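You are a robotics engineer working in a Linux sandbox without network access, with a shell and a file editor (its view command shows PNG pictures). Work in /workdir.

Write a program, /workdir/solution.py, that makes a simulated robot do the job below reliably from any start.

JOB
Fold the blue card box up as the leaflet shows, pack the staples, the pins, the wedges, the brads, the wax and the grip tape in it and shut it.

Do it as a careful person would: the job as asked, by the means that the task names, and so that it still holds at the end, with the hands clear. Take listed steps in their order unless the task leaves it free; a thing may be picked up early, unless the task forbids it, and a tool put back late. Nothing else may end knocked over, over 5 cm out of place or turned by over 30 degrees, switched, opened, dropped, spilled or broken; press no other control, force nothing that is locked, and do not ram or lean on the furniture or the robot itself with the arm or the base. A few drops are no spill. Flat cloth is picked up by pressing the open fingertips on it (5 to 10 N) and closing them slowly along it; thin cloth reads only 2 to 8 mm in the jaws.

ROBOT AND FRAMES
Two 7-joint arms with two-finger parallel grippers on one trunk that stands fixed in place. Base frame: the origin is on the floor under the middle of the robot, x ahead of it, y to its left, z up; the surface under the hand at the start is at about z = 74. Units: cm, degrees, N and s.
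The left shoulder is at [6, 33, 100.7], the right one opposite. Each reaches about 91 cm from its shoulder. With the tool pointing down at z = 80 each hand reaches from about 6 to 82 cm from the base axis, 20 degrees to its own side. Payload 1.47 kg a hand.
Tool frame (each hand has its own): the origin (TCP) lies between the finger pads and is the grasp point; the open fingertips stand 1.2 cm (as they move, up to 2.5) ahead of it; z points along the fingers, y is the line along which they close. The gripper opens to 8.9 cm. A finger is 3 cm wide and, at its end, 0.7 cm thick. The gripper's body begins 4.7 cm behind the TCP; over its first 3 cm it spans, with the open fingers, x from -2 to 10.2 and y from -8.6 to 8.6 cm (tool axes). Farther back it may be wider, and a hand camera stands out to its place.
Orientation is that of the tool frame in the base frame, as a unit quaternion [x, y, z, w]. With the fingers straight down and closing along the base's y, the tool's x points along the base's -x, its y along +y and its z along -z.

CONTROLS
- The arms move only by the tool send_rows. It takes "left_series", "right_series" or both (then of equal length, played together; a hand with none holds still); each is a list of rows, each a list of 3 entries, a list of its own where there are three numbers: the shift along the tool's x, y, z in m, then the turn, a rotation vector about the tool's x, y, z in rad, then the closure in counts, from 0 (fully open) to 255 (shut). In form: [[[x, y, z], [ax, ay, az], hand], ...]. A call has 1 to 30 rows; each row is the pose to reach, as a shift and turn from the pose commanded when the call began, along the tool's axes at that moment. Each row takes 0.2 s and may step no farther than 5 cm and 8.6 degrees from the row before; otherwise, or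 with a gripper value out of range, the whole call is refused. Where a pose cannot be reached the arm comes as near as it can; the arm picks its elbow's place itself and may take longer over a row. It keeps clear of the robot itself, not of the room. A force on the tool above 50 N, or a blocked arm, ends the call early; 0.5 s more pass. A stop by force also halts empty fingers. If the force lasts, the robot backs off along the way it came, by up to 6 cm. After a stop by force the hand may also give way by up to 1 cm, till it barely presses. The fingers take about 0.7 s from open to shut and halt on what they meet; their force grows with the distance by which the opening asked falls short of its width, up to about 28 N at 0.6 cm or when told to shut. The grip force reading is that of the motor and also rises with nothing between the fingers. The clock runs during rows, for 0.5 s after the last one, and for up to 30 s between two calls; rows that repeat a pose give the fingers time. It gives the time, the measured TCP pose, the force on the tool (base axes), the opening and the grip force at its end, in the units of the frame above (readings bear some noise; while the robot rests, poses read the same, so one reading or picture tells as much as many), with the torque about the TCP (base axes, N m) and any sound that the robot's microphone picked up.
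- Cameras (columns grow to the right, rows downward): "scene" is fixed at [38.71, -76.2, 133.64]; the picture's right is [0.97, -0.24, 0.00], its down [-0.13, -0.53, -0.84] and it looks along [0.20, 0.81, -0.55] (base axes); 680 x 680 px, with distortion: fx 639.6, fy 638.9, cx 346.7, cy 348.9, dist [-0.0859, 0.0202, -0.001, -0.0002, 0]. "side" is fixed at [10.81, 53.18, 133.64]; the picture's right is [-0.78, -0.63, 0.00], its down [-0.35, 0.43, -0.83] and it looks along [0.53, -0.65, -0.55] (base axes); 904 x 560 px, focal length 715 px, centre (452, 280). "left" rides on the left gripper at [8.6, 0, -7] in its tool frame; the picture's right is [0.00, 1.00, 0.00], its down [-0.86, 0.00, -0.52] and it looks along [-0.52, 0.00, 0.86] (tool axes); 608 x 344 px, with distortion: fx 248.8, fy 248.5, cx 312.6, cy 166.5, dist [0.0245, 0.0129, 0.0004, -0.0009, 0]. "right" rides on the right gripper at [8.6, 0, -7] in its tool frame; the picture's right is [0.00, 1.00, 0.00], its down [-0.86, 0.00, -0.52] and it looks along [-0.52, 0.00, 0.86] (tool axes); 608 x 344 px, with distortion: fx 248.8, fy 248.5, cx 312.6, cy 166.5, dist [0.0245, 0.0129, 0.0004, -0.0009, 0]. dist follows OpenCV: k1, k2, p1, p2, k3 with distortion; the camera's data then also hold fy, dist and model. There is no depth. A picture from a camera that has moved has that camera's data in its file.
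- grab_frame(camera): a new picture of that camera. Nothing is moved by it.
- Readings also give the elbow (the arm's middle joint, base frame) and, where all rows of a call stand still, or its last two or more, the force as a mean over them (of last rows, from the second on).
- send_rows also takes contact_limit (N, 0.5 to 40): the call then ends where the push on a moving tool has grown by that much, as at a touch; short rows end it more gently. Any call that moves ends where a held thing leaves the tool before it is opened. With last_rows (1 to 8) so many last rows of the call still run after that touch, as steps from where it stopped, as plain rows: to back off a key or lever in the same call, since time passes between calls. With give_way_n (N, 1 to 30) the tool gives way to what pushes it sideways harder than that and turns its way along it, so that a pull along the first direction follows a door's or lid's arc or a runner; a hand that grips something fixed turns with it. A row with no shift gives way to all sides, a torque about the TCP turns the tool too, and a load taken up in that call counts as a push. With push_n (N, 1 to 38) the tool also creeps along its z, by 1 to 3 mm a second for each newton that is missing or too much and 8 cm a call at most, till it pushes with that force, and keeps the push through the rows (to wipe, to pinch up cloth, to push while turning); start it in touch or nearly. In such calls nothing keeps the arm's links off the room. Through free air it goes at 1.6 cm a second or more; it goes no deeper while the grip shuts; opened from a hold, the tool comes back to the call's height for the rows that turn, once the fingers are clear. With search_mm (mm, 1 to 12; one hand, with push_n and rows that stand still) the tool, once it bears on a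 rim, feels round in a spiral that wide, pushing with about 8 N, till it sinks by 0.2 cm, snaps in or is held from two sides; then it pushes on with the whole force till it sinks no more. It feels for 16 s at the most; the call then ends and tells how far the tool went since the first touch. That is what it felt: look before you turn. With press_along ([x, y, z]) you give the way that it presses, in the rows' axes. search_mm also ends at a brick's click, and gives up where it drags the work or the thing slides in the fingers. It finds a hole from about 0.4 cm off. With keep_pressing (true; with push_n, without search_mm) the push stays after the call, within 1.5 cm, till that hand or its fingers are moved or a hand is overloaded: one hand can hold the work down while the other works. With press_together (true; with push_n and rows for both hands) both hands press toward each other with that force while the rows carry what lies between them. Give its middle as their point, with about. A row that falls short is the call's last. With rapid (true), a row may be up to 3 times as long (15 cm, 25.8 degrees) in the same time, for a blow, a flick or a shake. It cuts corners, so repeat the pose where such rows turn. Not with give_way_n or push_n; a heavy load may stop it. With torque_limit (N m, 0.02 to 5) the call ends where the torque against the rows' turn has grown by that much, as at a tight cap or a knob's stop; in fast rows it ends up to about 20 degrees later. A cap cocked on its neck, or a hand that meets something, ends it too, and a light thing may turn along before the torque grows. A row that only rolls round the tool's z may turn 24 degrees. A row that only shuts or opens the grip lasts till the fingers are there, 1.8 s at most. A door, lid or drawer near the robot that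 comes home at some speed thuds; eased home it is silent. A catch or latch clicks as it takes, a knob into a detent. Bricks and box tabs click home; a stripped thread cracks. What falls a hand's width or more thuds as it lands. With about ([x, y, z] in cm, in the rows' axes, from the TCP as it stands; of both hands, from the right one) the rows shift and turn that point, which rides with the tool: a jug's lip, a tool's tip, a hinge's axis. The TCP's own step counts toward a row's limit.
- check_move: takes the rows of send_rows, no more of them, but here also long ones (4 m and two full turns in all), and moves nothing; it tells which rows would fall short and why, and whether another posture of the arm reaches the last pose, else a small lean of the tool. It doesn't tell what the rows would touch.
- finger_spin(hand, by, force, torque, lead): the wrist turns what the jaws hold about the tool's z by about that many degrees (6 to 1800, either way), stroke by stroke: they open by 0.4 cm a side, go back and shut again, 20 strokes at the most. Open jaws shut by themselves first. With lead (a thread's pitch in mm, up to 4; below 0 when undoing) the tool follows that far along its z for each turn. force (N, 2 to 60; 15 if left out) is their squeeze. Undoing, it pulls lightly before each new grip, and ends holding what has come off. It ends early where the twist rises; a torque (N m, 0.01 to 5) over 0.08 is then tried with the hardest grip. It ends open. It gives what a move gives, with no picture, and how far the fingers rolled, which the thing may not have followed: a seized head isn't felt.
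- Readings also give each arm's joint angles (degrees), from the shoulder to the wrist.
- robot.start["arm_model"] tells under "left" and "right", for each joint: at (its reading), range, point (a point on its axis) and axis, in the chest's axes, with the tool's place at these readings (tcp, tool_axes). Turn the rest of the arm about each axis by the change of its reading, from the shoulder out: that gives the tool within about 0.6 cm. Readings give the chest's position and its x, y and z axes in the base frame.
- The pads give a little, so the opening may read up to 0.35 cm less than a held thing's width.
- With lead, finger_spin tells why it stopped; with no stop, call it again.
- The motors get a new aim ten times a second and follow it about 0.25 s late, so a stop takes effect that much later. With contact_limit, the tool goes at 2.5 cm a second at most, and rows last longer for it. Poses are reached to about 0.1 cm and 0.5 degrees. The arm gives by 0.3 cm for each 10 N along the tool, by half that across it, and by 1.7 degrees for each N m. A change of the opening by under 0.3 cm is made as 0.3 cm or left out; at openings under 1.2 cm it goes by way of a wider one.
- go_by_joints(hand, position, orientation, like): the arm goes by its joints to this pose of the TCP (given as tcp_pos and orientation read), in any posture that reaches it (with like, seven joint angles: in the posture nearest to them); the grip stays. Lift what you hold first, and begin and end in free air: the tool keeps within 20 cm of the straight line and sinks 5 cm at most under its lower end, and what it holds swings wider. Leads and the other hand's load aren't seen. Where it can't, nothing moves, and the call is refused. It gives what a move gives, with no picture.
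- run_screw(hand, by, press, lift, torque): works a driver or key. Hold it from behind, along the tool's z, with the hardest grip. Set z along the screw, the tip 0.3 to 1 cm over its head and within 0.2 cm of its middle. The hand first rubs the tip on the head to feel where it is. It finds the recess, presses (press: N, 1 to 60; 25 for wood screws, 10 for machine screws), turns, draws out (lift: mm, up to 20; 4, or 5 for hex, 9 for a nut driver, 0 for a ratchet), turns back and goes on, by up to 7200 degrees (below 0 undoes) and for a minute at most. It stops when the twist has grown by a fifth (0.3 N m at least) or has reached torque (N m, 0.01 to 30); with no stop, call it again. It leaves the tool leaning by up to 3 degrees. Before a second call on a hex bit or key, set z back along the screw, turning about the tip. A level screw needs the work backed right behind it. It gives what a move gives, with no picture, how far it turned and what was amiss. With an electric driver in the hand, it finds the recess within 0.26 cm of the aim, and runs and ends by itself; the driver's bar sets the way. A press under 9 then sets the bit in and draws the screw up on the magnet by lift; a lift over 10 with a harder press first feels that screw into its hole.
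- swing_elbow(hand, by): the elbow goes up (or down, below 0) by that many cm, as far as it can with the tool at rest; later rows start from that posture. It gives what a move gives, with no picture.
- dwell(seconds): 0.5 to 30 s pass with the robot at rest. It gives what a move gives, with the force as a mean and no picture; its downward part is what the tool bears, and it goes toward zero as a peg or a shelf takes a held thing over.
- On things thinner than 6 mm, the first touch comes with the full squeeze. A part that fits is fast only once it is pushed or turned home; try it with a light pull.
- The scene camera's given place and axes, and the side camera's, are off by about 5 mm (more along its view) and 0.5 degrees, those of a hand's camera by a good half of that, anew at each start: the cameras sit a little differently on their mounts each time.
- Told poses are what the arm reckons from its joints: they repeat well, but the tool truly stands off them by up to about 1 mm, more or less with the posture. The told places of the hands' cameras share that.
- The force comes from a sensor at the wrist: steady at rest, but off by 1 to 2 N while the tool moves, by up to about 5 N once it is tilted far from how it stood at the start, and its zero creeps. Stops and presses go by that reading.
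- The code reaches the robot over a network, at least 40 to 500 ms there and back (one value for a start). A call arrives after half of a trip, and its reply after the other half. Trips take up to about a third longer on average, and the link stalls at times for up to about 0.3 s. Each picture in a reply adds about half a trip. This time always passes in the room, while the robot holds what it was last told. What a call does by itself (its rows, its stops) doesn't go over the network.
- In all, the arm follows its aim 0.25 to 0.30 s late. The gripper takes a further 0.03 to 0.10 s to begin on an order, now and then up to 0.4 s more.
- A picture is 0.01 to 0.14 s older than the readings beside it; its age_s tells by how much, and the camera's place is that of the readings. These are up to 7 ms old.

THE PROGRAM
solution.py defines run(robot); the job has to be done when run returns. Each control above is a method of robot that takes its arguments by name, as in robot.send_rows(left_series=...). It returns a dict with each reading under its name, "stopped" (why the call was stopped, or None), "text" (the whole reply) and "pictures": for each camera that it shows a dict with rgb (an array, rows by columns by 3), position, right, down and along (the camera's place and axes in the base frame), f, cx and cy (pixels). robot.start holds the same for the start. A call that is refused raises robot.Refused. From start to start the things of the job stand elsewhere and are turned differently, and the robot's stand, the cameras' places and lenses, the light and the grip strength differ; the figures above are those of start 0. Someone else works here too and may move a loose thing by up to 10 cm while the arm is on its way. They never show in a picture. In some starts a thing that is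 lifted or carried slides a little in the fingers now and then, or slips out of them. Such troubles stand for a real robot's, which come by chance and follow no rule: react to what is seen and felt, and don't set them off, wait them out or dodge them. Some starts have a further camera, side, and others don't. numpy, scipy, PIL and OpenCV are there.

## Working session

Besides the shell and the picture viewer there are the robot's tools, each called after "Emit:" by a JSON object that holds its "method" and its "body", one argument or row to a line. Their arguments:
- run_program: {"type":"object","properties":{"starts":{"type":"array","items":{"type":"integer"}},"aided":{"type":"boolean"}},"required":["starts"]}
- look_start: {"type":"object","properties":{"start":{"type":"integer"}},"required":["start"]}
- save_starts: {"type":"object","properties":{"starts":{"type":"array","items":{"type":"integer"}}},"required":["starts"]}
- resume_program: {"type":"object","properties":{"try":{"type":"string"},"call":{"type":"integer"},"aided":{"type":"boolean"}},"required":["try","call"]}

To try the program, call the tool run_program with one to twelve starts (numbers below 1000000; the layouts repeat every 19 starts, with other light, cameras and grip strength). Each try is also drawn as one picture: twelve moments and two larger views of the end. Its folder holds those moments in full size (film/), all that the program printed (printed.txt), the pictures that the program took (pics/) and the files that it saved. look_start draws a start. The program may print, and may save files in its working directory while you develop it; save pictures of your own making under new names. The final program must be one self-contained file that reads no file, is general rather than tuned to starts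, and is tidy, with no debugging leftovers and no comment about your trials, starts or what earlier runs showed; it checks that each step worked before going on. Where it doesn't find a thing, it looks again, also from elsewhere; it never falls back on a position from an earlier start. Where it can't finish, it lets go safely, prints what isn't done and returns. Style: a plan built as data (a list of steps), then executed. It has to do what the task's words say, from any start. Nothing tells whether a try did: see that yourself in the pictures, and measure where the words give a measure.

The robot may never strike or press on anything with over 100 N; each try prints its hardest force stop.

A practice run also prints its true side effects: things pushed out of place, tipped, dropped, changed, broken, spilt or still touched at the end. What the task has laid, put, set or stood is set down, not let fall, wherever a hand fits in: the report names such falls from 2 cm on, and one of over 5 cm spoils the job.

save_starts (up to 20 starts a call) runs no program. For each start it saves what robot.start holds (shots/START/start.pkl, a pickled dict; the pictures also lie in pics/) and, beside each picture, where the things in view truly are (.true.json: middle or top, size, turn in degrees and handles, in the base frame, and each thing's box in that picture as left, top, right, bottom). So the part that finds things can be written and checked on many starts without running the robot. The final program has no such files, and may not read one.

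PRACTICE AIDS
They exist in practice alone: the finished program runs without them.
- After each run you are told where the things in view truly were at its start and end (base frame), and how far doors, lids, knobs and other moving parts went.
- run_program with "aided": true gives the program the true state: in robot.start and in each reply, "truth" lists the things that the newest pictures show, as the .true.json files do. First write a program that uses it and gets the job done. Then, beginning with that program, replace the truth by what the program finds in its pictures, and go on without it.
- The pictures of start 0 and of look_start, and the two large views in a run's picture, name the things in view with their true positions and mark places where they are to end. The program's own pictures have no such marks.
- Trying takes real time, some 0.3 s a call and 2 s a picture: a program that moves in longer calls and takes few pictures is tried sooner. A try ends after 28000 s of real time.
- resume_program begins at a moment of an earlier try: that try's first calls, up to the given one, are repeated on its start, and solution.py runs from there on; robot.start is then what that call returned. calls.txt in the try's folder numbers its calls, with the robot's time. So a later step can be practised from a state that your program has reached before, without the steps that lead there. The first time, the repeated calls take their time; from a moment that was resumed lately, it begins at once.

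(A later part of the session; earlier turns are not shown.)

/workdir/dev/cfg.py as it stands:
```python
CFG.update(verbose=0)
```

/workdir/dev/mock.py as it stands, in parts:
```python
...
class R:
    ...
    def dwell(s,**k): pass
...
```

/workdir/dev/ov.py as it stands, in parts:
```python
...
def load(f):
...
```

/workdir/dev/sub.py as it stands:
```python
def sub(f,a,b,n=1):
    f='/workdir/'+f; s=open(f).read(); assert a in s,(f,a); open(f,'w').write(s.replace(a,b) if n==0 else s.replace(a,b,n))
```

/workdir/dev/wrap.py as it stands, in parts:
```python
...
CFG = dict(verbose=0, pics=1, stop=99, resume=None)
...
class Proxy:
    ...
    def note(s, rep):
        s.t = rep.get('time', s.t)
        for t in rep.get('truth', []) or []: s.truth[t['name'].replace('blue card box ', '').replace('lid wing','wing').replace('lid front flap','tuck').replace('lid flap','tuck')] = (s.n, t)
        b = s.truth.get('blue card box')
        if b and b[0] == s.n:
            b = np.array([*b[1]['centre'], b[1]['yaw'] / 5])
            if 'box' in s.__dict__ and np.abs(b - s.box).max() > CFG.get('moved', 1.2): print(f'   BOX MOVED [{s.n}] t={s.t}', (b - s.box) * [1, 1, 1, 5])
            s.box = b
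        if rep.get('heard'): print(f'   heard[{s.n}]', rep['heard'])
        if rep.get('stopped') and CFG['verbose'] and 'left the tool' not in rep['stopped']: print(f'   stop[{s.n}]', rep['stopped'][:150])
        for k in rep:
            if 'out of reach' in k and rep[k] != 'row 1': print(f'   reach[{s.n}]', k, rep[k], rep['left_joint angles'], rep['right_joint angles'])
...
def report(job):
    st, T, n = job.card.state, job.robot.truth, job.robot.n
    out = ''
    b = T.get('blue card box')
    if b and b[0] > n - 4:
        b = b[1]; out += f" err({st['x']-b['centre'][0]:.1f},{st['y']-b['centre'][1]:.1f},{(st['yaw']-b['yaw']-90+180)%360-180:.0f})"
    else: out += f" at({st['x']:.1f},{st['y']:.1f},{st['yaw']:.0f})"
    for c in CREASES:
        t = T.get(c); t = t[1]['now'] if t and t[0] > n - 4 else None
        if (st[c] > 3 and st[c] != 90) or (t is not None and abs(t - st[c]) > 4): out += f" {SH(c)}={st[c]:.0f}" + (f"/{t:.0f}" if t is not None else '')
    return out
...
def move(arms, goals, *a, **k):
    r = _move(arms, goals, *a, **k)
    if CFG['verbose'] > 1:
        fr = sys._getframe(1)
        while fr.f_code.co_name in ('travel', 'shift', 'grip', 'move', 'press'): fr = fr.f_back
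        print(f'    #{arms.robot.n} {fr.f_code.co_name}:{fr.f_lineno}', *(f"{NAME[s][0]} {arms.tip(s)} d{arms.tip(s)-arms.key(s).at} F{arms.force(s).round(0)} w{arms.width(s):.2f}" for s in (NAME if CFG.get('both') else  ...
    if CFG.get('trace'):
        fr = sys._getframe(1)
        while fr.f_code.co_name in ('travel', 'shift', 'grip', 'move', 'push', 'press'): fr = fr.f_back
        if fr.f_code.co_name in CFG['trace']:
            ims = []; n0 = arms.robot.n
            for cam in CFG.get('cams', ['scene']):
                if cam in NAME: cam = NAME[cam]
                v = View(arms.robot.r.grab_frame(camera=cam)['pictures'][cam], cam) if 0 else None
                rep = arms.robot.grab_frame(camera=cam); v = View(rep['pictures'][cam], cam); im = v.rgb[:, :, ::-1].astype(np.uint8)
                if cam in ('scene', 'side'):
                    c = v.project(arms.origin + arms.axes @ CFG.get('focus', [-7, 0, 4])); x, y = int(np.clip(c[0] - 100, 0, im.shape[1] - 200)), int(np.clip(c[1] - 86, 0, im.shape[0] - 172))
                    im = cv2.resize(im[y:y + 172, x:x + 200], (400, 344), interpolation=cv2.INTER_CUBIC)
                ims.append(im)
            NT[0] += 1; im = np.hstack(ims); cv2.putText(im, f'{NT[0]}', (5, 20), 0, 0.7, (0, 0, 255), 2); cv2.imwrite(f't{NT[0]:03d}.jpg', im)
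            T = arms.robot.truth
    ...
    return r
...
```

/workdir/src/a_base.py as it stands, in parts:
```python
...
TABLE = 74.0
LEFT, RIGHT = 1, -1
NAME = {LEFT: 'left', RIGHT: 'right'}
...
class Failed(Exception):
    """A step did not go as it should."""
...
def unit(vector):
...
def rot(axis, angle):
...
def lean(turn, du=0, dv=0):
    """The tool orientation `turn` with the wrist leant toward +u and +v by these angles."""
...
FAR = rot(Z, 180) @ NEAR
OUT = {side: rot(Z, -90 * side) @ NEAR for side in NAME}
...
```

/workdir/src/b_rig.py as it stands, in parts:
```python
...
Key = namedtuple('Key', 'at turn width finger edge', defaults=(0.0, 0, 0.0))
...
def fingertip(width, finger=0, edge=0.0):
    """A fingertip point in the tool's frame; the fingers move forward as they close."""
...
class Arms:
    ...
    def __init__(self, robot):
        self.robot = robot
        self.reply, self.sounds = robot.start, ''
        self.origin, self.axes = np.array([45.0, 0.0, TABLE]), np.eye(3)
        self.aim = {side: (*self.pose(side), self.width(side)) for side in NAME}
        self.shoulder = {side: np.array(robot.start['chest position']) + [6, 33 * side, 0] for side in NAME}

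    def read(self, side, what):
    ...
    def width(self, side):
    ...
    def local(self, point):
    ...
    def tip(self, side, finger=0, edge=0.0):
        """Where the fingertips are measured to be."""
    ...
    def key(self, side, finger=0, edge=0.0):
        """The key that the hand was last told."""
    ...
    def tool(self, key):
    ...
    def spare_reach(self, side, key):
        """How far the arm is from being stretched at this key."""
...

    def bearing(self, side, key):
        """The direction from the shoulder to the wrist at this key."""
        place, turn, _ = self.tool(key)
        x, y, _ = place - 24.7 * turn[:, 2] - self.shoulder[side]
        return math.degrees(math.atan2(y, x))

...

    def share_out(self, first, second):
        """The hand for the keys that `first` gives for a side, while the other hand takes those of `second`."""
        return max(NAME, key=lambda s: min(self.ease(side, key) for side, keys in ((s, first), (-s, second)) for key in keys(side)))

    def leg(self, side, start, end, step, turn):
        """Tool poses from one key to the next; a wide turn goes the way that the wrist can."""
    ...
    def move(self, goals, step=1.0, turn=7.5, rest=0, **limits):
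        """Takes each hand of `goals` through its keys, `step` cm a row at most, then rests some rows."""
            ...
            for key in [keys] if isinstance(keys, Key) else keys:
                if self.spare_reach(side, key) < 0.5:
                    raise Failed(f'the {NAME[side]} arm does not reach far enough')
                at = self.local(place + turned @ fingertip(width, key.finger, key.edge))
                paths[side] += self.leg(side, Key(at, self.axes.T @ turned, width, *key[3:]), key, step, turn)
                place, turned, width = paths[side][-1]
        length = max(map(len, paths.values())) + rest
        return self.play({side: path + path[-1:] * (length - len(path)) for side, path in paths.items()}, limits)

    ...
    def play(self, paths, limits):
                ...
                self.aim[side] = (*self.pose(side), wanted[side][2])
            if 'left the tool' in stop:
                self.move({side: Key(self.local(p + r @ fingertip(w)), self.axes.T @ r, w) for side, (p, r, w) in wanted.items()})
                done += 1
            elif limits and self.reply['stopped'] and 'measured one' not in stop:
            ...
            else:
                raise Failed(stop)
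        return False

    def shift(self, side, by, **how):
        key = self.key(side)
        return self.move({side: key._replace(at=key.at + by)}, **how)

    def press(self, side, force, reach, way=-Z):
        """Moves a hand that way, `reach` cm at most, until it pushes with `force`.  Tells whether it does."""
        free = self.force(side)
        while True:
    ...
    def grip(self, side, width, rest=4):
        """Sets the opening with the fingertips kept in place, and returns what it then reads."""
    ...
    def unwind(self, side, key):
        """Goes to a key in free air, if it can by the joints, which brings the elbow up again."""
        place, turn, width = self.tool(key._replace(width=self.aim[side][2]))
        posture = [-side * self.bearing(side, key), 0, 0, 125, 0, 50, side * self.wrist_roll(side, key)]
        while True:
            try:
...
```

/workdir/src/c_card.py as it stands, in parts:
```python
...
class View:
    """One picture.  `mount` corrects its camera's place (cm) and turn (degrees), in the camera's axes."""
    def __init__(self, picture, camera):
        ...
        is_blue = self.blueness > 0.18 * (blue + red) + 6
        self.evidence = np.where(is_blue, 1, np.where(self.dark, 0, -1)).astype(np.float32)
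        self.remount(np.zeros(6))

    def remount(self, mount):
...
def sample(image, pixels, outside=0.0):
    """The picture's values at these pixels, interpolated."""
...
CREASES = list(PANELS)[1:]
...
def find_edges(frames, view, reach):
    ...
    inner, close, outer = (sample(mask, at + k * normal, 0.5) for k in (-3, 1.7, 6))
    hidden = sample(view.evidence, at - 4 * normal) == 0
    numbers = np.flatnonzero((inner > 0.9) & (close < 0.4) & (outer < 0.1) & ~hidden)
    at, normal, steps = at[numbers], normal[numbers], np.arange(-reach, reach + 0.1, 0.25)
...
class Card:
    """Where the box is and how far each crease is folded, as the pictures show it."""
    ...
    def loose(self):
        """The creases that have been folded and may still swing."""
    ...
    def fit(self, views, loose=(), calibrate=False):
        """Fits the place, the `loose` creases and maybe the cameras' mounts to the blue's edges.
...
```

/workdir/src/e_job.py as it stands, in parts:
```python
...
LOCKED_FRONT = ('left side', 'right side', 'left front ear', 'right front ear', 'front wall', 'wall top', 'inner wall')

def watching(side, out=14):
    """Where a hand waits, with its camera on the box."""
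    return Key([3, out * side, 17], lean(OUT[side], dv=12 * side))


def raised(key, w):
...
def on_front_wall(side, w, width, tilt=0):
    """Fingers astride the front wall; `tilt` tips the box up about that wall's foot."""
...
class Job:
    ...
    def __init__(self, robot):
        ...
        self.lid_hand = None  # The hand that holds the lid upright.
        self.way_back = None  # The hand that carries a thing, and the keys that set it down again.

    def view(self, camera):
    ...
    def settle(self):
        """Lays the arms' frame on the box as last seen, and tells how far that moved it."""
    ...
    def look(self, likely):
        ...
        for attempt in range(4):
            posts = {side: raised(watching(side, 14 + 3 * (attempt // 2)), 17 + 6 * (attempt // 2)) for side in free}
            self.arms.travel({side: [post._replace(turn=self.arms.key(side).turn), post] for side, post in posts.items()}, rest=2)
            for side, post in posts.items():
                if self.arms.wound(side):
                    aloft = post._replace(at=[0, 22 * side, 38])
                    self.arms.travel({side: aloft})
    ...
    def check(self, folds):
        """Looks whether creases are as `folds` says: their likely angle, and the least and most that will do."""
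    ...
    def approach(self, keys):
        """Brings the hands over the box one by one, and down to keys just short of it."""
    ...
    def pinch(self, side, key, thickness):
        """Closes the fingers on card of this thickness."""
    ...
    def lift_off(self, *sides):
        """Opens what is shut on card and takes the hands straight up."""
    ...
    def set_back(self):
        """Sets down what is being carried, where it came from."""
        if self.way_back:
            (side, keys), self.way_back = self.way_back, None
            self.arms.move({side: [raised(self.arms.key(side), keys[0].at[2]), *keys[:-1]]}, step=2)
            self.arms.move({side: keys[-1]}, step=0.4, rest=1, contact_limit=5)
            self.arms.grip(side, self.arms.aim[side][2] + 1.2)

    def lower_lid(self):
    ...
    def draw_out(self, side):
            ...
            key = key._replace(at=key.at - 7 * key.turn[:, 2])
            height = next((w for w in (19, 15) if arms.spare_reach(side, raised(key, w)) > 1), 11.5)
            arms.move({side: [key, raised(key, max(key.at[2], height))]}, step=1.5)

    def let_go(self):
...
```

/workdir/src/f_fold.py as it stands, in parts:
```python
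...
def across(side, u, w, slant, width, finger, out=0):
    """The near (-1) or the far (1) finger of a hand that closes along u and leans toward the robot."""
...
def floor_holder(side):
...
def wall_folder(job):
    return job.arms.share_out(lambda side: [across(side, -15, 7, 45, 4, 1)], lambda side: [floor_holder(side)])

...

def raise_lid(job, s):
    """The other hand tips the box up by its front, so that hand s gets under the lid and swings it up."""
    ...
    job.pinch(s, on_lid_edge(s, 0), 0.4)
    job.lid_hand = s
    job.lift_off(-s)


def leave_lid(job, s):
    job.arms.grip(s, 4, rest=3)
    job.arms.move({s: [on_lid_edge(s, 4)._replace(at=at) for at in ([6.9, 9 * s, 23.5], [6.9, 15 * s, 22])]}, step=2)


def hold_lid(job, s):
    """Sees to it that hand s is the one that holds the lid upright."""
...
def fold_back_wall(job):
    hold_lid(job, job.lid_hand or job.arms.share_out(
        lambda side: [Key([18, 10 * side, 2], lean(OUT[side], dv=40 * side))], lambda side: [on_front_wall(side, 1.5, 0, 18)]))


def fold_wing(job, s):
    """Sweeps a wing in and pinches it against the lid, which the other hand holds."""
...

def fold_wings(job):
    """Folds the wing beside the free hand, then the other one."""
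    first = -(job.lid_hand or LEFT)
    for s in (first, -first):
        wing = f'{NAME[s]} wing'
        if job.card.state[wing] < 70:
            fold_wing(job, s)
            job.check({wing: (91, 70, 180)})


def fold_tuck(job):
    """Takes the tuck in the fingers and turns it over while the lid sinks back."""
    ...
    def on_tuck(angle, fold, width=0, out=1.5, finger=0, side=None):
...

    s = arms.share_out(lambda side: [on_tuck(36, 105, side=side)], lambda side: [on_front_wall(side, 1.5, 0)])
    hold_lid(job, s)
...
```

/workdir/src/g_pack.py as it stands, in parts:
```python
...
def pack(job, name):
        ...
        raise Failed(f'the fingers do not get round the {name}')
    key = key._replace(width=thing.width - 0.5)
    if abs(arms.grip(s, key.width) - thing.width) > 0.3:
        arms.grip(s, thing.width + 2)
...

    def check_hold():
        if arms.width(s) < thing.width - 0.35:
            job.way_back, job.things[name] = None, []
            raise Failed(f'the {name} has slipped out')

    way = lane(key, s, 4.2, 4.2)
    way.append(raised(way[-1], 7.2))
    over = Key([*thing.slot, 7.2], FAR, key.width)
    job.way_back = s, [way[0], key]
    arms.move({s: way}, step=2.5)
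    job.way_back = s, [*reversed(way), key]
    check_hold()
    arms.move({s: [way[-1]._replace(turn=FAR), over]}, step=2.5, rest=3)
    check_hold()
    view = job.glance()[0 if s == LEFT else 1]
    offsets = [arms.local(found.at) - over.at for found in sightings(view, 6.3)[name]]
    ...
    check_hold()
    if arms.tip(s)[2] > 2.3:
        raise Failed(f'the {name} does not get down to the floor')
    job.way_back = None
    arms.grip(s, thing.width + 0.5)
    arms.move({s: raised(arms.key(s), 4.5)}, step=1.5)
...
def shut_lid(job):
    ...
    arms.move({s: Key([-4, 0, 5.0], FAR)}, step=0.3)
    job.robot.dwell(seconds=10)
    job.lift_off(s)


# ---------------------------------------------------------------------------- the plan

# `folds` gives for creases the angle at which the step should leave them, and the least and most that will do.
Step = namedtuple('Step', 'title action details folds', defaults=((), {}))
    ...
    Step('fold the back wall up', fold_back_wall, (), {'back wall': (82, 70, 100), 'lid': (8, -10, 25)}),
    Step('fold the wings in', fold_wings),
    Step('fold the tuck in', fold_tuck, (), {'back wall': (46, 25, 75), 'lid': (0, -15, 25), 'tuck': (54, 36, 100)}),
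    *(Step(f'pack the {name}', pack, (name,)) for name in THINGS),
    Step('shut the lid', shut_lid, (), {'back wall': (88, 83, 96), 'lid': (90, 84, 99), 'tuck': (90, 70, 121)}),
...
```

View /tmp/m.png

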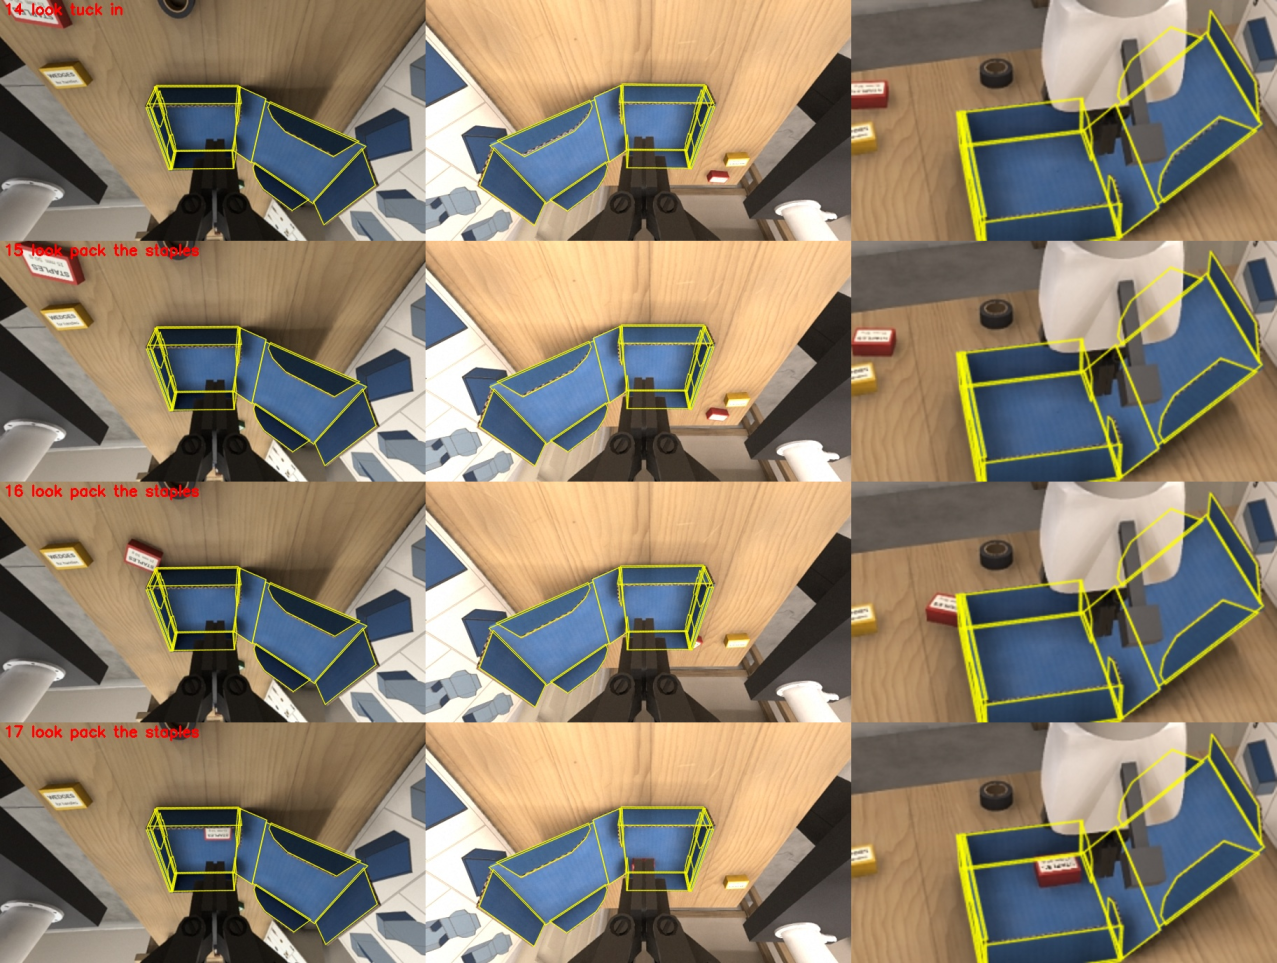

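```bash
cd /workdir && python3 - <<'E'
exec(open('/workdir/dev/sub.py').read())
sub('dev/wrap.py',"and 'left the tool' not in rep['stopped']:","and ('left the tool' not in rep['stopped'] or CFG['verbose'] > 1):")
sub('dev/wrap.py',"""w{arms.width(s):.2f}" for s""","""w{arms.width(s):.2f} g{float(arms.read(s,'finger_force')):.0f}" for s""")
sub('dev/wrap.py',"""    else: out += f" at(""","""    out += f" at(""")
sub('dev/wrap.py',"""({st['x']:.1f},{st['y']:.1f},{st['yaw']:.0f})\"""","""({st['x']:.0f},{st['y']:.0f},{st['yaw']:.0f})\"""")
E
dev/b "verbose=2, resume=('055_start13',313), stop=13"
```

```text
(no output)
```

Emit:
{"method": "resume_program", "body": {
  "try": "055_start13",
  "call": 313,
  "aided": true
}}

```text
start 13: the program ran to its end; ended at 857 s after 78 calls; force stops 0; side effects: none; picture: runs/056_start13/film.png
truly, at the start (base frame, cm): blue card box middle [53.6, -9.6, 74.1], turned -88.0 degrees; staples middle [38.2, 10.7, 74.9], turned 171.0 degrees; blue card box inside top [53.7, -9.6, 74.3], turned -88.0 degrees; pins middle [61.1, -41.8, 74.9], turned -145.0 degrees; wedges middle [36.1, 2.4, 74.9], turned 4.0 degrees; brads middle [61.6, -33.7, 74.9], turned -132.0 degrees; wax middle [52.8, -38.2, 74.9], turned -142.0 degrees; grip tape middle [53.7, 11.7, 74.9], turned 94.0 degrees; blue card box left front ear middle [43.6, 1.1, 74.1], turned to -0.0 degrees (shut 90.0, open 0.0); blue card box right front ear middle [44.5, -21.0, 74.1], turned to -0.0 degrees (shut 90.0, open 0.0); blue card box inner wall middle [38.8, -10.2, 74.1], turned to -0.0 degrees (shut 90.0, open 0.0); blue card box wall top middle [41.5, -10.1, 74.1], turned to -0.0 degrees (shut 90.0, open 0.0); blue card box left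 side middle [53.1, 1.5, 74.1], turned to -0.0 degrees (shut 90.0, open 0.0); blue card box front wall middle [44.2, -10.0, 74.1], turned to -0.0 degrees (shut 90.0, open 0.0); blue card box right side middle [54.0, -20.7, 74.1], turned to -0.0 degrees (shut 90.0, open 0.0); leather grip middle [47.5, -48.0, 74.9], turned -90.0 degrees
truly, at the end (base frame, cm): blue card box middle [54.3, -9.3, 74.1], turned -91.0 degrees; staples middle [57.5, -4.3, 75.2], turned 178.0 degrees; blue card box inside top [54.5, -9.3, 74.3], turned -91.0 degrees; pins middle [61.1, -41.8, 74.9], turned -145.0 degrees; wedges middle [36.1, 2.4, 74.9], turned 4.0 degrees; brads middle [61.6, -33.7, 74.9], turned -132.0 degrees; wax middle [52.8, -38.2, 74.9], turned -142.0 degrees; grip tape middle [53.7, 11.7, 74.9], turned 94.0 degrees; blue card box left lid wing middle [69.0, -1.5, 83.0], turned to 89.9 degrees (shut 90.0, open 0.0); blue card box right lid wing middle [68.6, -17.9, 83.0], turned to 88.3 degrees (shut 90.0, open 0.0); blue card box left side middle [54.6, -0.7, 76.6], turned to 89.0 degrees (shut 90.0, open 0.0); blue card box right side middle [54.1, -18.0, 76.6], turned to 89.2 degrees (shut 90.0, open 0.0); blue card box left back ear middle [61.1, -3.5, 76.6], turned to 88.4 degrees (shut 90.0, open 0.0); blue card box right back ear middle [60.9, -15.5, 76.6], turned to 87.4 degrees (shut 90.0, open 0.0); blue card box right front ear middle [47.6, -14.9, 76.6], turned to 89.6 degrees (shut 90.0, open 0.0); blue card box left front ear middle [47.9, -3.4, 76.6], turned to 89.6 degrees (shut 90.0, open 0.0)
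truly, parts that move: blue card box left front ear turns from 90 (shut) to 0 (open) degrees: -0 at the start, -10.1 to 153.1 on the way, 89.6 at the end; blue card box right front ear turns from 90 (shut) to 0 (open) degrees: -0 at the start, -13 to 152.4 on the way, 89.6 at the end; blue card box inner wall turns from 90 (shut) to 0 (open) degrees: -0 at the start, -0 to 123 on the way, 103.5 at the end; blue card box wall top turns from 90 (shut) to 0 (open) degrees: -0 at the start, -0 to 84.1 on the way, 75.3 at the end; blue card box left side turns from 90 (shut) to 0 (open) degrees: -0 at the start, -0 to 139.4 on the way, 89 at the end; blue card box front wall turns from 90 (shut) to 0 (open) degrees: -0 at the start, -0.3 to 91.1 on the way, 89.6 at the end; blue card box right side turns from 90 (shut) to 0 (open) degrees: -0 at the start, -0 to 140.8 on the way, 89.2 at the end; blue card box right back ear turns from 90 (shut) to 0 (open) degrees: 0 at the start, -13 to 157.5 on the way, 87.4 at the end
03] F[ 0. -0.  0.] w2.72 g0
    #358 look:595 l [ 2.97 13.95 17.03] d[-0.03 -0.05  0.03] F[0. 0. 1.] w0.00 g18 r [  3.03 -13.98  16.99] d[ 0.03  0.02 -0.01] F[-0. -0.  1.] w0.00 g17
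  [361 t=805 v2] pack the staples: q=0.80 err(0.0,0.1,-1) at(54,-9,-2) bw=41 tuck=56 lbe=90/88 lw=92/90 rbe=87/87 rw=92/88
    #362 find:1103 l [ 3.01 17.95 16.99] d[ 0.01 -0.05 -0.01] F[-0.  0.  0.] w0.00 g17 r [  2.99 -17.96  16.97] d[-0.01  0.04 -0.03] F[-1.  1.  0.] w0.00 g17
    #363 find:1104 l [-1.99 16.97 21.99] d[ 0.01 -0.03 -0.01] F[1. 1. 1.] w0.00 g17 r [ -2.01 -17.01  21.96] d[-0.01 -0.01 -0.04] F[-1. -0.  0.] w0.00 g17
    #366 hover_over:1075 r [  3.   -21.06  17.  ] d[ 0.   -0.06 -0.  ] F[-0.  0.  1.] w0.00 g17
    unwind left [ 40.   5.   2. 119.  -0.  56.  74.]
    #368 hover_over:1078 l [-12.61   9.85  10.01] d[-0.04 -0.07  0.01] F[-0. -0.  0.] w5.52 g0
    #369 hover_over:1080 l [-12.55   9.91   8.99] d[ 0.02 -0.01 -0.01] F[ 0. -0.  1.] w5.52 g0
    #371 hover_over:1080 l [-12.7    9.94   3.96] d[-0.02  0.05 -0.04] F[ 0. -0.  0.] w5.52 g0
    #373 pack:1117 l [-12.69   9.92   3.01] d[-0.04 -0.01  0.01] F[ 0. -0.  1.] w5.52 g0
    #374 pack:1118 l [-12.65   9.97   0.86] d[-0.01  0.05 -0.04] F[-0.  0.  0.] w5.52 g0
    #375 pack:1121 l [-12.66   9.94   0.93] d[-0.01  0.01  0.03] F[-0. -0.  1.] w3.19 g9
    #376 pack:1134 l [-12.61   9.94   7.19] d[ 0.04  0.02 -0.01] F[-0. -0. -0.] w3.19 g9
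    #377 pack:1137 l [3.   5.16 7.19] d[-0.    0.06 -0.01] F[ 0. -0. -0.] w3.19 g9
   glance v3 q=0.74 d= [-0.03 -0.08 -0.07]
    #381 pack:1143 l [3.03 5.09 3.65] d[ 0.03 -0.01  0.05] F[-0.  0. -0.] w3.19 g9
   stop[382] stopped in row 11 (left hand): the force on the tool changed by as much as was asked; the commanded pose now lies on the row's line, as far along as t
    #382 pack:1144 l [3.03 5.08 1.01] d[-0.   -0.    0.03] F[ 0. -0.  0.] w3.19 g8
    #383 pack:1149 l [3.05 5.06 0.95] d[ 0.02 -0.02 -0.04] F[-0.  0.  0.] w3.64 g0
    #384 pack:1150 l [3.03 5.08 4.53] d[-0.   -0.    0.03] F[-0.  0.  1.] w3.64 g0
    #385 pack:1151 l [3.04 5.08 8.97] d[ 0.01  0.   -0.03] F[-0.  0.  0.] w6.97 g0
    #387 pack:1153 l [ 3.01  5.11 13.92] d[-0.02  0.03 -0.08] F[0. 0. 0.] w6.97 g0
    #388 look:595 l [ 3.02 14.   16.96] d[ 0.02  0.   -0.04] F[0. 0. 0.] w0.00 g17 r [  2.96 -14.01  17.02] d[-0.04 -0.01  0.02] F[-0. -0.  0.] w0.00 g17
  [391 t=855 v4] pack the staples: q=0.80 err(0.0,0.0,-1) at(54,-9,-2) bw=41 tuck=56 lbe=90/88 lw=92/90 rbe=87/87 rw=93/88
calls 391 sim 855 real 122
```

```bash
cd /workdir && head -42 runs/056_start13/printed.txt | cut -c1-260
```

```text
    #314 hover_over:1075 r [  2.95 -20.89  17.04] d[-0.05  0.11  0.04] F[-0.  1.  0.] w0.00 g17
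    unwind left [ 31.  -8.   6. 133.   1.  55.  27.]
    #316 hover_over:1078 l [-16.65  19.48  10.03] d[-0.    0.06  0.03] F[0. 0. 1.] w5.63 g0
    #317 hover_over:1080 l [-16.63  19.42   9.  ] d[ 0.02 -0.   -0.  ] F[ 0. -0.  0.] w5.60 g0
    #319 hover_over:1080 l [-16.9   19.45   3.98] d[-0.01  0.05 -0.02] F[ 0. -0.  0.] w5.60 g0
    #321 pack:1117 l [-16.87  19.42   2.96] d[-0.    0.02 -0.04] F[ 0. -0.  0.] w5.60 g0
    #322 pack:1118 l [-16.86  19.43   0.89] d[ 0.    0.03 -0.01] F[ 0. -0.  0.] w5.63 g0
    #323 pack:1121 l [-16.87  19.41   0.91] d[-0.01  0.01  0.01] F[ 0. -0.  0.] w3.19 g9
   stop[324] stopped in row 6 (left hand): the held thing left the tool; the commanded pose is now the measured one
    #325 play:208 l [-15.94  16.94   7.25] d[ 0.06 -0.06  0.05] F[-0. -0. -0.] w2.72 g0 r [  2.98 -20.94  16.98] d[-0.02  0.06 -0.02] F[-0.  0.  0.] w0.00 g17
    #325 pack:1134 l [-15.94  16.94   7.25] d[ 0.06 -0.06  0.05] F[-0. -0. -0.] w2.72 g0
Trouble in "pack the staples": the staples has slipped out
    #326 draw_out:718 l [-15.99  16.98  18.97] d[ 0.01 -0.02 -0.03] F[-0.  0.  0.] w2.72 g0
    #327 look:595 l [ 3.   13.95 16.99] d[-0.   -0.05 -0.01] F[0. 0. 0.] w0.00 g16 r [  2.97 -14.    17.  ] d[-0.03  0.   -0.  ] F[-0.  0.  1.] w0.00 g17
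  [330 t=746 v1] pack the staples: q=0.80 err(0.0,0.1,-1) at(54,-9,-2) bw=41 tuck=56 lbe=90/88 lw=92/90 rbe=87/87 rw=92/88
    #331 find:1103 l [ 2.92 17.93 16.97] d[-0.08 -0.07 -0.03] F[0. 0. 0.] w0.00 g17 r [  3.01 -18.    16.95] d[ 0.01 -0.   -0.05] F[-0. -0.  0.] w0.00 g17
    #332 find:1104 l [-2.01 17.   22.  ] d[-0.01 -0.   -0.  ] F[ 1.  1. -0.] w0.00 g17 r [ -1.99 -16.97  21.96] d[ 0.01  0.03 -0.04] F[-1. -0.  0.] w0.00 g16
    #335 find:1103 l [ 3.05 17.94 17.01] d[ 0.05 -0.06  0.01] F[0. 0. 0.] w0.00 g17 r [  3.03 -18.05  16.98] d[ 0.03 -0.05 -0.02] F[ 0. -0. -0.] w0.00 g17
    #336 find:1104 l [12.   19.94 27.06] d[-0.   -0.06  0.06] F[1. 1. 0.] w0.00 g16 r [ 11.89 -20.03  27.  ] d[-0.11 -0.03  0.  ] F[-0. -0. -0.] w0.00 g17
    #339 find:1103 l [ 3.   17.97 16.96] d[-0.   -0.03 -0.04] F[0. 0. 1.] w0.00 g16 r [  3.04 -17.98  16.97] d[ 0.04  0.02 -0.03] F[-0.  0.  0.] w0.00 g17
    #340 find:1104 l [-11.97  13.96  23.99] d[ 0.03 -0.04 -0.01] F[1. 0. 0.] w0.00 g17 r [-11.95 -14.    23.97] d[ 0.05  0.   -0.03] F[-1. -0. -0.] w0.00 g17
    #343 hover_over:1075 r [  2.99 -21.    16.95] d[-0.01  0.   -0.05] F[ 0. -0.  0.] w0.00 g16
    unwind left [ 37.  -8.   0. 133.   0.  55.  15.]
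    #345 hover_over:1078 l [-16.55  18.78  10.04] d[0.02 0.05 0.04] F[ 0. -0.  0.] w5.63 g0
    #346 hover_over:1080 l [-16.57  18.74   9.01] d[0.01 0.   0.01] F[ 0. -0.  0.] w5.63 g0
    #348 hover_over:1080 l [-16.75  18.88   4.  ] d[ 0.01 -0.02  0.  ] F[ 0. -0.  0.] w5.63 g0
    #350 pack:1117 l [-16.7   18.91   3.01] d[-0.01  0.01  0.01] F[ 0. -0.  0.] w5.63 g0
    #351 pack:1118 l [-16.68  18.88   0.91] d[ 0.01 -0.02  0.01] F[ 0. -0.  1.] w5.63 g0
    #352 pack:1121 l [-16.66  18.89   0.91] d[ 0.03 -0.01  0.01] F[ 0. -0.  0.] w3.19 g9
    #353 pack:1134 l [-16.    16.97   7.27] d[ 0.   -0.03  0.07] F[-0. -0. -0.] w3.19 g9
   stop[354] stopped in row 9 (left hand): the held thing left the tool; the commanded pose is now the measured one
    #355 play:208 l [-3.33  8.99  7.2 ] d[ 0.   -0.08 -0.  ] F[-0.  0.  0.] w2.72 g0 r [  2.99 -21.    16.95] d[-0.01  0.   -0.05] F[-0. -0.  0.] w0.00 g18
    #356 pack:1137 l [2.99 5.09 7.16] d[-0.01 -0.01 -0.04] F[ 0. -0.  0.] w2.72 g0
Trouble in "pack the staples": the staples has slipped out
    #357 draw_out:718 l [ 2.96  5.06 18.97] d[-0.04 -0.04 -0.03] F[ 0. -0.  0.] w2.72 g0
    #358 look:595 l [ 2.97 13.95 17.03] d[-0.03 -0.05  0.03] F[0. 0. 1.] w0.00 g18 r [  3.03 -13.98  16.99] d[ 0.03  0.02 -0.01] F[-0. -0.  1.] w0.00 g17
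  [361 t=805 v2] pack the staples: q=0.80 err(0.0,0.1,-1) at(54,-9,-2) bw=41 tuck=56 lbe=90/88 lw=92/90 rbe=87/87 rw=92/88
    #362 find:1103 l [ 3.01 17.95 16.99] d[ 0.01 -0.05 -0.01] F[-0.  0.  0.] w0.00 g17 r [  2.99 -17.96  16.97] d[-0.01  0.04 -0.03] F[-1.  1.  0.] w0.00 g17
    #363 find:1104 l [-1.99 16.97 21.99] d[ 0.01 -0.03 -0.01] F[1. 1. 1.] w0.00 g17 r [ -2.01 -17.01  21.96] d[-0.01 -0.01 -0.04] F[-1. -0.  0.] w0.00 g17
    #366 hover_over:1075 r [  3.   -21.06  17.  ] d[ 0.   -0.06 -0.  ] F[-0.  0.  1.] w0.00 g17
    unwind left [ 40.   5.   2. 119.  -0.  56.  74.]
    #368 hover_over:1078 l [-12.61   9.85  10.01] d[-0.04 -0.07  0.01] F[-0. -0.  0.] w5.52 g0
```

```bash
cd /workdir && cp -r src /tmp/src_055 && python3 - <<'E'
exec(open('/workdir/dev/sub.py').read())
# ---- arms
sub('src/b_rig.py','''        self.reply, self.sounds = robot.start, ''
''','''        self.reply, self.sounds = robot.start, ''
        self.load = {}  # The width of the thing that a hand carries.
''')
sub('src/b_rig.py','''    def bearing(self, side, key):''','''    def within_reach(self, side, key):
        """The key, with the wrist leant toward the shoulder as far as that is needed to reach it."""
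        axis = unit(np.cross(self.local(self.shoulder[side]) - key.at, key.turn[:, 2]))
        for angle in range(25):
            leant = key._replace(turn=rot(axis, angle) @ key.turn)
            if self.spare_reach(side, leant) > 1:
                return leant
        raise Failed(f'the {NAME[side]} arm does not reach far enough')

    def bearing(self, side, key):''')
sub('src/b_rig.py','''                if self.spare_reach(side, key) < 0.5:
                    raise Failed(f'the {NAME[side]} arm does not reach far enough')
                at = self.local(place + turned @ fingertip(width, key.finger, key.edge))
                paths[side] += self.leg(side, Key(at, self.axes.T @ turned, width, *key[3:]), key, step, turn)
''','''                at = self.local(place + turned @ fingertip(width, key.finger, key.edge))
                start = Key(at, self.axes.T @ turned, width, *key[3:])
                paths[side] += self.leg(side, start, self.within_reach(side, key), step, turn)
''')
sub('src/b_rig.py','''        place, turn, width = self.tool(key._replace(width=self.aim[side][2]))
        posture''','''        place, turn, width = self.tool(self.within_reach(side, key._replace(width=self.aim[side][2])))
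        posture''')
sub('src/b_rig.py','''    def share_out(self, first, second):
        """The hand for the keys that `first` gives for a side, while the other hand takes those of `second`."""
        return max(NAME, key=lambda s: min(self.ease(side, key) for side, keys in ((s, first), (-s, second)) for key in keys(side)))
''','''    def share_out(self, first, second, liked=None):
        """The hand for the key that `first` gives for a side, while the other hand takes that of `second`."""
        ease = {s: min(self.ease(s, first(s)), self.ease(-s, second(-s))) for s in NAME}
        return liked if liked and ease[liked] > 4 else max(NAME, key=ease.get)
''')
sub('src/b_rig.py','''            if 'left the tool' in stop:
                self.move(''','''            if 'left the tool' in stop:
                self.check_load()
                self.move(''')
sub('src/b_rig.py','''                raise Failed(stop)
        return False

    def shift(''','''                raise Failed(stop)
        self.check_load()
        return False

    def check_load(self):
        if any(self.width(side) < width - 0.35 for side, width in self.load.items()):
            self.load = {}
            raise Failed('it has slipped out of the fingers')

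    def shift(''')
# ---- pictures
sub('src/c_card.py','''        self.evidence = np.where(is_blue, 1, np.where(self.dark, 0, -1)).astype(np.float32)
''','''        # Card may lie behind the black hands, and in the scene's picture behind the white arms.
        unknown = self.dark | (camera == 'scene') & (np.abs(self.blueness) < 0.1 * (blue + red))
        self.evidence = np.where(is_blue, 1, np.where(unknown, 0, -1)).astype(np.float32)
''')
sub('src/c_card.py','''    hidden = sample(view.evidence, at - 4 * normal) == 0
''','''    hidden = (sample(view.evidence, at - 4 * normal) == 0) | (sample(view.evidence, at + 5 * normal) == 0)
''')
E
cat > dev/refit.py <<'E'
# refit saved looks: q and error, from the true state
import pickle,glob,sys
for f in sorted(glob.glob(sys.argv[1]+'/[a-z]_*.py')): exec(open(f).read())
for run in sys.argv[2:]:
  out=[]
  for f in sorted(glob.glob(f'/workdir/runs/{run}/p*.pkl')):
    st,mo,vs,T,tag=pickle.load(open(f,'rb')); c=Card(); c.state=dict(st); c.mounts=mo
    views=[]
    for cam,p in vs:
        p=dict(p); p['rgb']=cv2.imdecode(p['rgb'],1); v=View(p,cam); v.remount(mo[cam]); views.append(v)
    b=T.get('blue card box')
    if not b: continue
    c.state.update({k:T[k]['now'] for k in CREASES if k in T}); c.state.update(x=b['centre'][0],y=b['centre'][1],yaw=b['yaw']+90)
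    s0=dict(c.state); q=c.fit(views,[k for k in c.loose() if k not in LOCKED_FRONT or s0['front wall']<80])
    good=dict(c.state); c.state['x']+=3; c.state['yaw']+=10; c.state['y']-=3; qb=c.fit(views)
    out.append(f"{q:.2f}"+(f"/{qb:.2f}" if abs(c.state['x']-good['x'])+abs(c.state['y']-good['y'])>1 else '')+('!' if math.hypot(good['x']-s0['x'],good['y']-s0['y'])>.4 else ''))
  print(run,*out)
E
(python3 dev/refit.py /tmp/src_055 055_start11 055_start13 055_start3 > /tmp/a.txt & python3 dev/refit.py src 055_start11 055_start13 055_start3 > /tmp/b.txt; wait); cat /tmp/a.txt /tmp/b.txt
```

```text
055_start11 0.85 0.82 0.79 0.81 0.83 0.77 0.80 0.79 0.78 0.47 0.68 0.45 0.67 0.49 0.66/0.37 0.60 0.50 0.75 0.38 0.75 0.73 0.71
055_start13 0.94 0.89 0.89 0.88 0.89 0.88 0.90 0.88 0.89 0.68 0.75 0.61/0.05 0.61/0.06 0.78 0.81/0.33 0.81 0.79 0.80 0.78 0.79 0.79 0.79 0.78/0.08
055_start3 0.95 0.89 0.91 0.92 0.90 0.87 0.57 0.54 0.92 0.94 0.95 0.83/0.16 0.79 0.77/0.22 0.76 0.78
055_start11 0.93 0.92 0.88 0.89 0.91 0.89 0.85 0.84 0.83 0.72 0.79 0.72 0.79 0.75 0.77 0.88 0.83 0.84 0.93 0.84 0.82 0.81
055_start13 0.97 0.92 0.91 0.92 0.91 0.91 0.92 0.90 0.91 0.81 0.81/0.36 0.77/0.06 0.77/0.20 0.86 0.87/0.37 0.90 0.88 0.88 0.86 0.88 0.87 0.86 0.83/0.09
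055_start3 0.97 0.96 0.96 0.96 0.93 0.95 0.63 0.58 0.93 0.94 0.95 0.91/0.12 0.86 0.86 0.85 0.87
```

```bash
cd /workdir && python3 - <<'E'
exec(open('/workdir/dev/sub.py').read())
f='src/e_job.py'
sub(f,'''def watching(side, out=14):
    """Where a hand waits, with its camera on the box."""
    return Key([3, out * side, 17], lean(OUT[side], dv=12 * side))
''','''def watching(side, out=14, u=3, w=17):
    """Where a hand waits, with its camera on the box."""
    return Key([u, out * side, w], lean(OUT[side], dv=12 * side))
''')
sub(f,'''        self.way_back = None  # The hand that carries a thing, and the keys that set it down again.
''','''        self.way_back = []  # The keys that set a carried thing down again.
        self.turned = 0  # How far the box has been turned from how it lay.
''')
sub(f,'''            posts = {side: raised(watching(side, 14 + 3 * (attempt // 2)), 17 + 6 * (attempt // 2)) for side in free}
''','''            back = 3 * (attempt // 2)
            posts = {side: watching(side, 14 + back, -4 if self.lid_hand else 3, 17 + 2 * back) for side in free}
''')
sub(f,'''aloft = post._replace(at=[0, 22 * side, 38])''','''aloft = post._replace(at=self.arms.local(np.array([42, 26 * side, TABLE + 38])))''')
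sub(f,'''        if self.way_back:
            (side, keys), self.way_back = self.way_back, None
            self.arms.move({side: [raised(self.arms.key(side), keys[0].at[2]), *keys[:-1]]}, step=2)
            self.arms.move({side: keys[-1]}, step=0.4, rest=1, contact_limit=5)
            self.arms.grip(side, self.arms.aim[side][2] + 1.2)
''','''        arms, (*way, down) = self.arms, self.way_back or [None]
        for side, width in arms.load.items():
            arms.move({side: [raised(arms.key(side), way[0].at[2]), *way]}, step=2)
            arms.move({side: down}, step=0.4, rest=1, contact_limit=5)
            arms.load = {}
            arms.grip(side, width + 0.7)
''')
sub(f,'''            height = next((w for w in (19, 15) if arms.spare_reach(side, raised(key, w)) > 1), 11.5)
            arms.move({side: [key, raised(key, max(key.at[2], height))]}, step=1.5)
''','''            arms.move({side: [key, raised(key, max(key.at[2], 19))]}, step=1.5)
''')
f='src/f_fold.py'
sub(f,'''job.arms.share_out(lambda side: [across(side, -15, 7, 45, 4, 1)], lambda side: [floor_holder(side)])''','''job.arms.share_out(lambda side: across(side, -15, 7, 45, 4, 1), floor_holder)''')
sub(f,'''def raise_lid(job, s):''','''def turn_box(job, sides, angle):
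    """Turns the box on the spot, with the hands that hold it."""
    keys = {side: job.arms.key(side) for side in sides}
    turns = [rot(Z, part) for part in np.linspace(0, angle, 16)]
    job.arms.move({side: [key._replace(at=turn @ key.at, turn=turn @ key.turn) for turn in turns]
                   for side, key in keys.items()}, step=3, rest=2)
    job.card.state['yaw'] += angle
    job.turned += angle
    job.settle()


def raise_lid(job, s):''')
sub(f,'''    job.lid_hand = s
    job.lift_off(-s)


def leave_lid''','''    job.lid_hand = s
    if abs(state['yaw']) > 12:
        # Both arms can work on the lid only while it roughly faces the robot.
        turn_box(job, NAME, math.copysign(5, state['yaw']) - state['yaw'])
    job.lift_off(-s)


def leave_lid''')
sub(f,'''    hold_lid(job, job.lid_hand or job.arms.share_out(
        lambda side: [Key([18, 10 * side, 2], lean(OUT[side], dv=40 * side))], lambda side: [on_front_wall(side, 1.5, 0, 18)]))
''','''    raise_lid(job, job.arms.share_out(lambda side: Key([18, 10 * side, 2], lean(OUT[side], dv=40 * side)),
                                      lambda side: on_front_wall(side, 1.5, 0, 18), RIGHT))
''')
sub(f,'''def fold_wings(job):
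    """Folds the wing beside the free hand, then the other one."""
    first = -(job.lid_hand or LEFT)
    for s in (first, -first):
        wing = f'{NAME[s]} wing'
        if job.card.state[wing] < 70:
            fold_wing(job, s)
            job.check({wing: (91, 70, 180)})


''','')
sub(f,'''    s = arms.share_out(lambda side: [on_tuck(36, 105, side=side)], lambda side: [on_front_wall(side, 1.5, 0)])''',
'''    s = arms.share_out(lambda side: on_tuck(36, 105, side=side), lambda side: on_front_wall(side, 1.5, 0), job.lid_hand)''')
open(f,'a').write('''

def turn_back(job):
    """Turns the box back to how it lay, so that its lid hangs over none of the things."""
    if abs(job.turned) > 1:
        s = RIGHT if job.turned > 0 else LEFT
        s = max(NAME, key=lambda side: job.arms.ease(side, on_front_wall(side, 1.5, 0)))
        job.approach({s: on_front_wall(s, 6.5, 4)})
        job.pinch(s, on_front_wall(s, 1.5, 4), 0.95)
        turn_box(job, [s], -job.turned)
        job.lift_off(s)
'''.replace("        s = RIGHT if job.turned > 0 else LEFT\n",""))
f='src/g_pack.py'
sub(f,'''    key = key._replace(width=thing.width - 0.5)
''','''    key = key._replace(width=thing.width - 0.7)
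''')
sub(f,'''
    def check_hold():
        if arms.width(s) < thing.width - 0.35:
            job.way_back, job.things[name] = None, []
            raise Failed(f'the {name} has slipped out')

    way = lane''','''    arms.load = {s: thing.width}
    way = lane''')
sub(f,'''    job.way_back = s, [way[0], key]
    arms.move({s: way}, step=2.5)
    job.way_back = s, [*reversed(way), key]
    check_hold()
    arms.move({s: [way[-1]._replace(turn=FAR), over]}, step=2.5, rest=3)
    check_hold()
''','''    job.way_back = [way[0], key]
    arms.move({s: way}, step=2.5)
    job.way_back = [*reversed(way), key]
    arms.move({s: [way[-1]._replace(turn=FAR), over]}, step=2.5, rest=3)
''')
sub(f,'''    check_hold()
    if arms.tip(s)[2] > 2.3:''','''    if arms.tip(s)[2] > 2.3:''')
sub(f,'''    job.way_back = None
    arms.grip(s, thing.width + 0.5)''','''    arms.load = {}
    arms.grip(s, thing.width + 0.5)''')
sub(f,'''    job.robot.dwell(seconds=10)
    job.lift_off(s)
''','''    job.robot.dwell(seconds=10)
    for v in (4.6, -4.6):
        arms.move({s: [raised(arms.key(s), 6.5), Key([-7.5, v, 6.5], FAR), Key([-7.5, v, 5.6], FAR)]}, rest=3)
        arms.press(s, 25, 2.2)
    job.lift_off(s)
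''')
sub(f,'''    Step('fold the wings in', fold_wings),
''','''    *(Step(f'fold the {NAME[s]} wing in', fold_wing, (s,), {f'{NAME[s]} wing': (91, 65, 180)}) for s in NAME),
''')
sub(f,'''    *(Step(f'pack the {name}\'''','''    Step('turn the box back', turn_back),
    *(Step(f'pack the {name}\'''')
E
dev/m | cut -c1-400; dev/grid | cut -c1-500
```

```text
0 2381 
1 2402 wedges:reach=2
2 2384 
3 2429 left back ear in:reach=1
4 2421 tuck in:j1=173
5 2403 
6 2459 tuck in:j1=175,dev=5,sink=14
7 2360 
8 2446 
9 2391 left wing in:j2=81 | tuck in:j1=175
10 2449 
11 2456 
12 2357 wedges:reach=1
13 2362 right front ear in:reach=2
14 2454 
15 2462 tuck in:ik=81,j1=175
16 2403 
fold the left side up (array([1.2, 1.2, 5.7]), array([0. , 4. , 3.9]), array([ 0. ,  1. , -0.3]))
fold the right side up (array([-0.4, -1.8,  7.4]), array([-0. , -1. , -0.3]), array([-0. , -4.1,  4. ]))
shut the lid (array([-8.6, -9.7, 27.4]), array([-7.5, -4.6,  5. ]), array([-10., -14.,  17.]))
17 2371 left side up:gap=0 | right side up:gap=0 | inner wall in:gap=1 | lid:gap=0
18 2406 left front ear in:j4=176 | left wing in:j4=176 | grip tape:j4=181
36,-11,-35 1811 left side up:j4=180 | right side up:j4=181 | left front ear in:dev=8 | right front ear in:j4=177 | back wall up:ik=15,j4=181
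36,-11,0 1728 right front ear in:ik=4,j4=181
36,-11,35 1857 back wall up:j1=174,j2=100,dev=9,sink=17 | box back:j1=175,dev=6,sink=18 | lid:ik=152,j4=181,j2=101,dev=12,sink=8
36,0,-35 1825 left side up:j4=180,j1=175 | right side up:j4=180 | left back ear in:j1=175 | back wall up:j1=175,j2=106,dev=9 | box back:j1=174,dev=6,sink=18
36,0,35 1797 left side up:j4=180 | right side up:j4=180,j1=175 | right back ear in:j1=173 | back wall up:j1=175,j2=106,dev=9 | tuck in:j1=171 | box back:j1=174,dev=6,sink=18
36,9,-35 1848 left back ear in:ik=3 | back wall up:j1=174,j2=101,dev=9,sink=17 | box back:j1=173,dev=6,sink=18 | lid:ik=203,j4=176,j2=114,dev=7
36,9,0 1724 left front ear in:j4=180
36,9,35 1761 left side up:j4=181 | right side up:j4=180,dev=5
45,-11,-35 1759 left back ear in:reach=2
45,-11,0 1693 
45,-11,35 1812 lid:dev=6,sink=18
45,0,-35 1760 
45,0,35 1792 
45,9,-35 1775 right side up:j1=173,dev=6,sink=19 | lid:dev=6,sink=18
45,9,0 1695 
45,9,35 1791 
54,-11,-35 1758 left side up:reach=1 | right side up:reach=1 | left front ear in:reach=2 | right front ear in:reach=-2,ik=38,j2=93 | front wall up:reach=2 | inner wall in:reach=2 | left back ear in:reach=-5,ik=51 | right back ear in:reach=2 | box back:reach=2 | lid:reach=2
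54,-11,0 1693 right front ear in:reach=1
54,-11,35 1788 front wall up:reach=1 | lid:dev=4,sink=10
54,0,-35 1758 left side up:ik=1 | right side up:reach=2,dev=6 | front wall up:reach=1 | inner wall in:reach=2 | left back ear in:reach=-0,ik=7 | lid:j1=168
54,0,35 1790 left side up:reach=2 | left front ear in:dev=7 | front wall up:reach=1 | inner wall in:reach=2 | right back ear in:reach=-0,ik=6 | lid:j1=168
54,9,-35 1757 front wall up:reach=1 | lid:j1=175,dev=3,sink=9
54,9,0 1695 left front ear in:reach=2
54,9,35 1790 left side up:reach=1 | right side up:reach=1 | left front ear in:reach=-1,ik=16 | right front ear in:reach=2 | front wall up:reach=2 | inner wall in:reach=2,dev=4,sink=4 | left back ear in:reach=2 | right back ear in:reach=-4,ik=42 | box back:reach=2 | lid:reach=2
```

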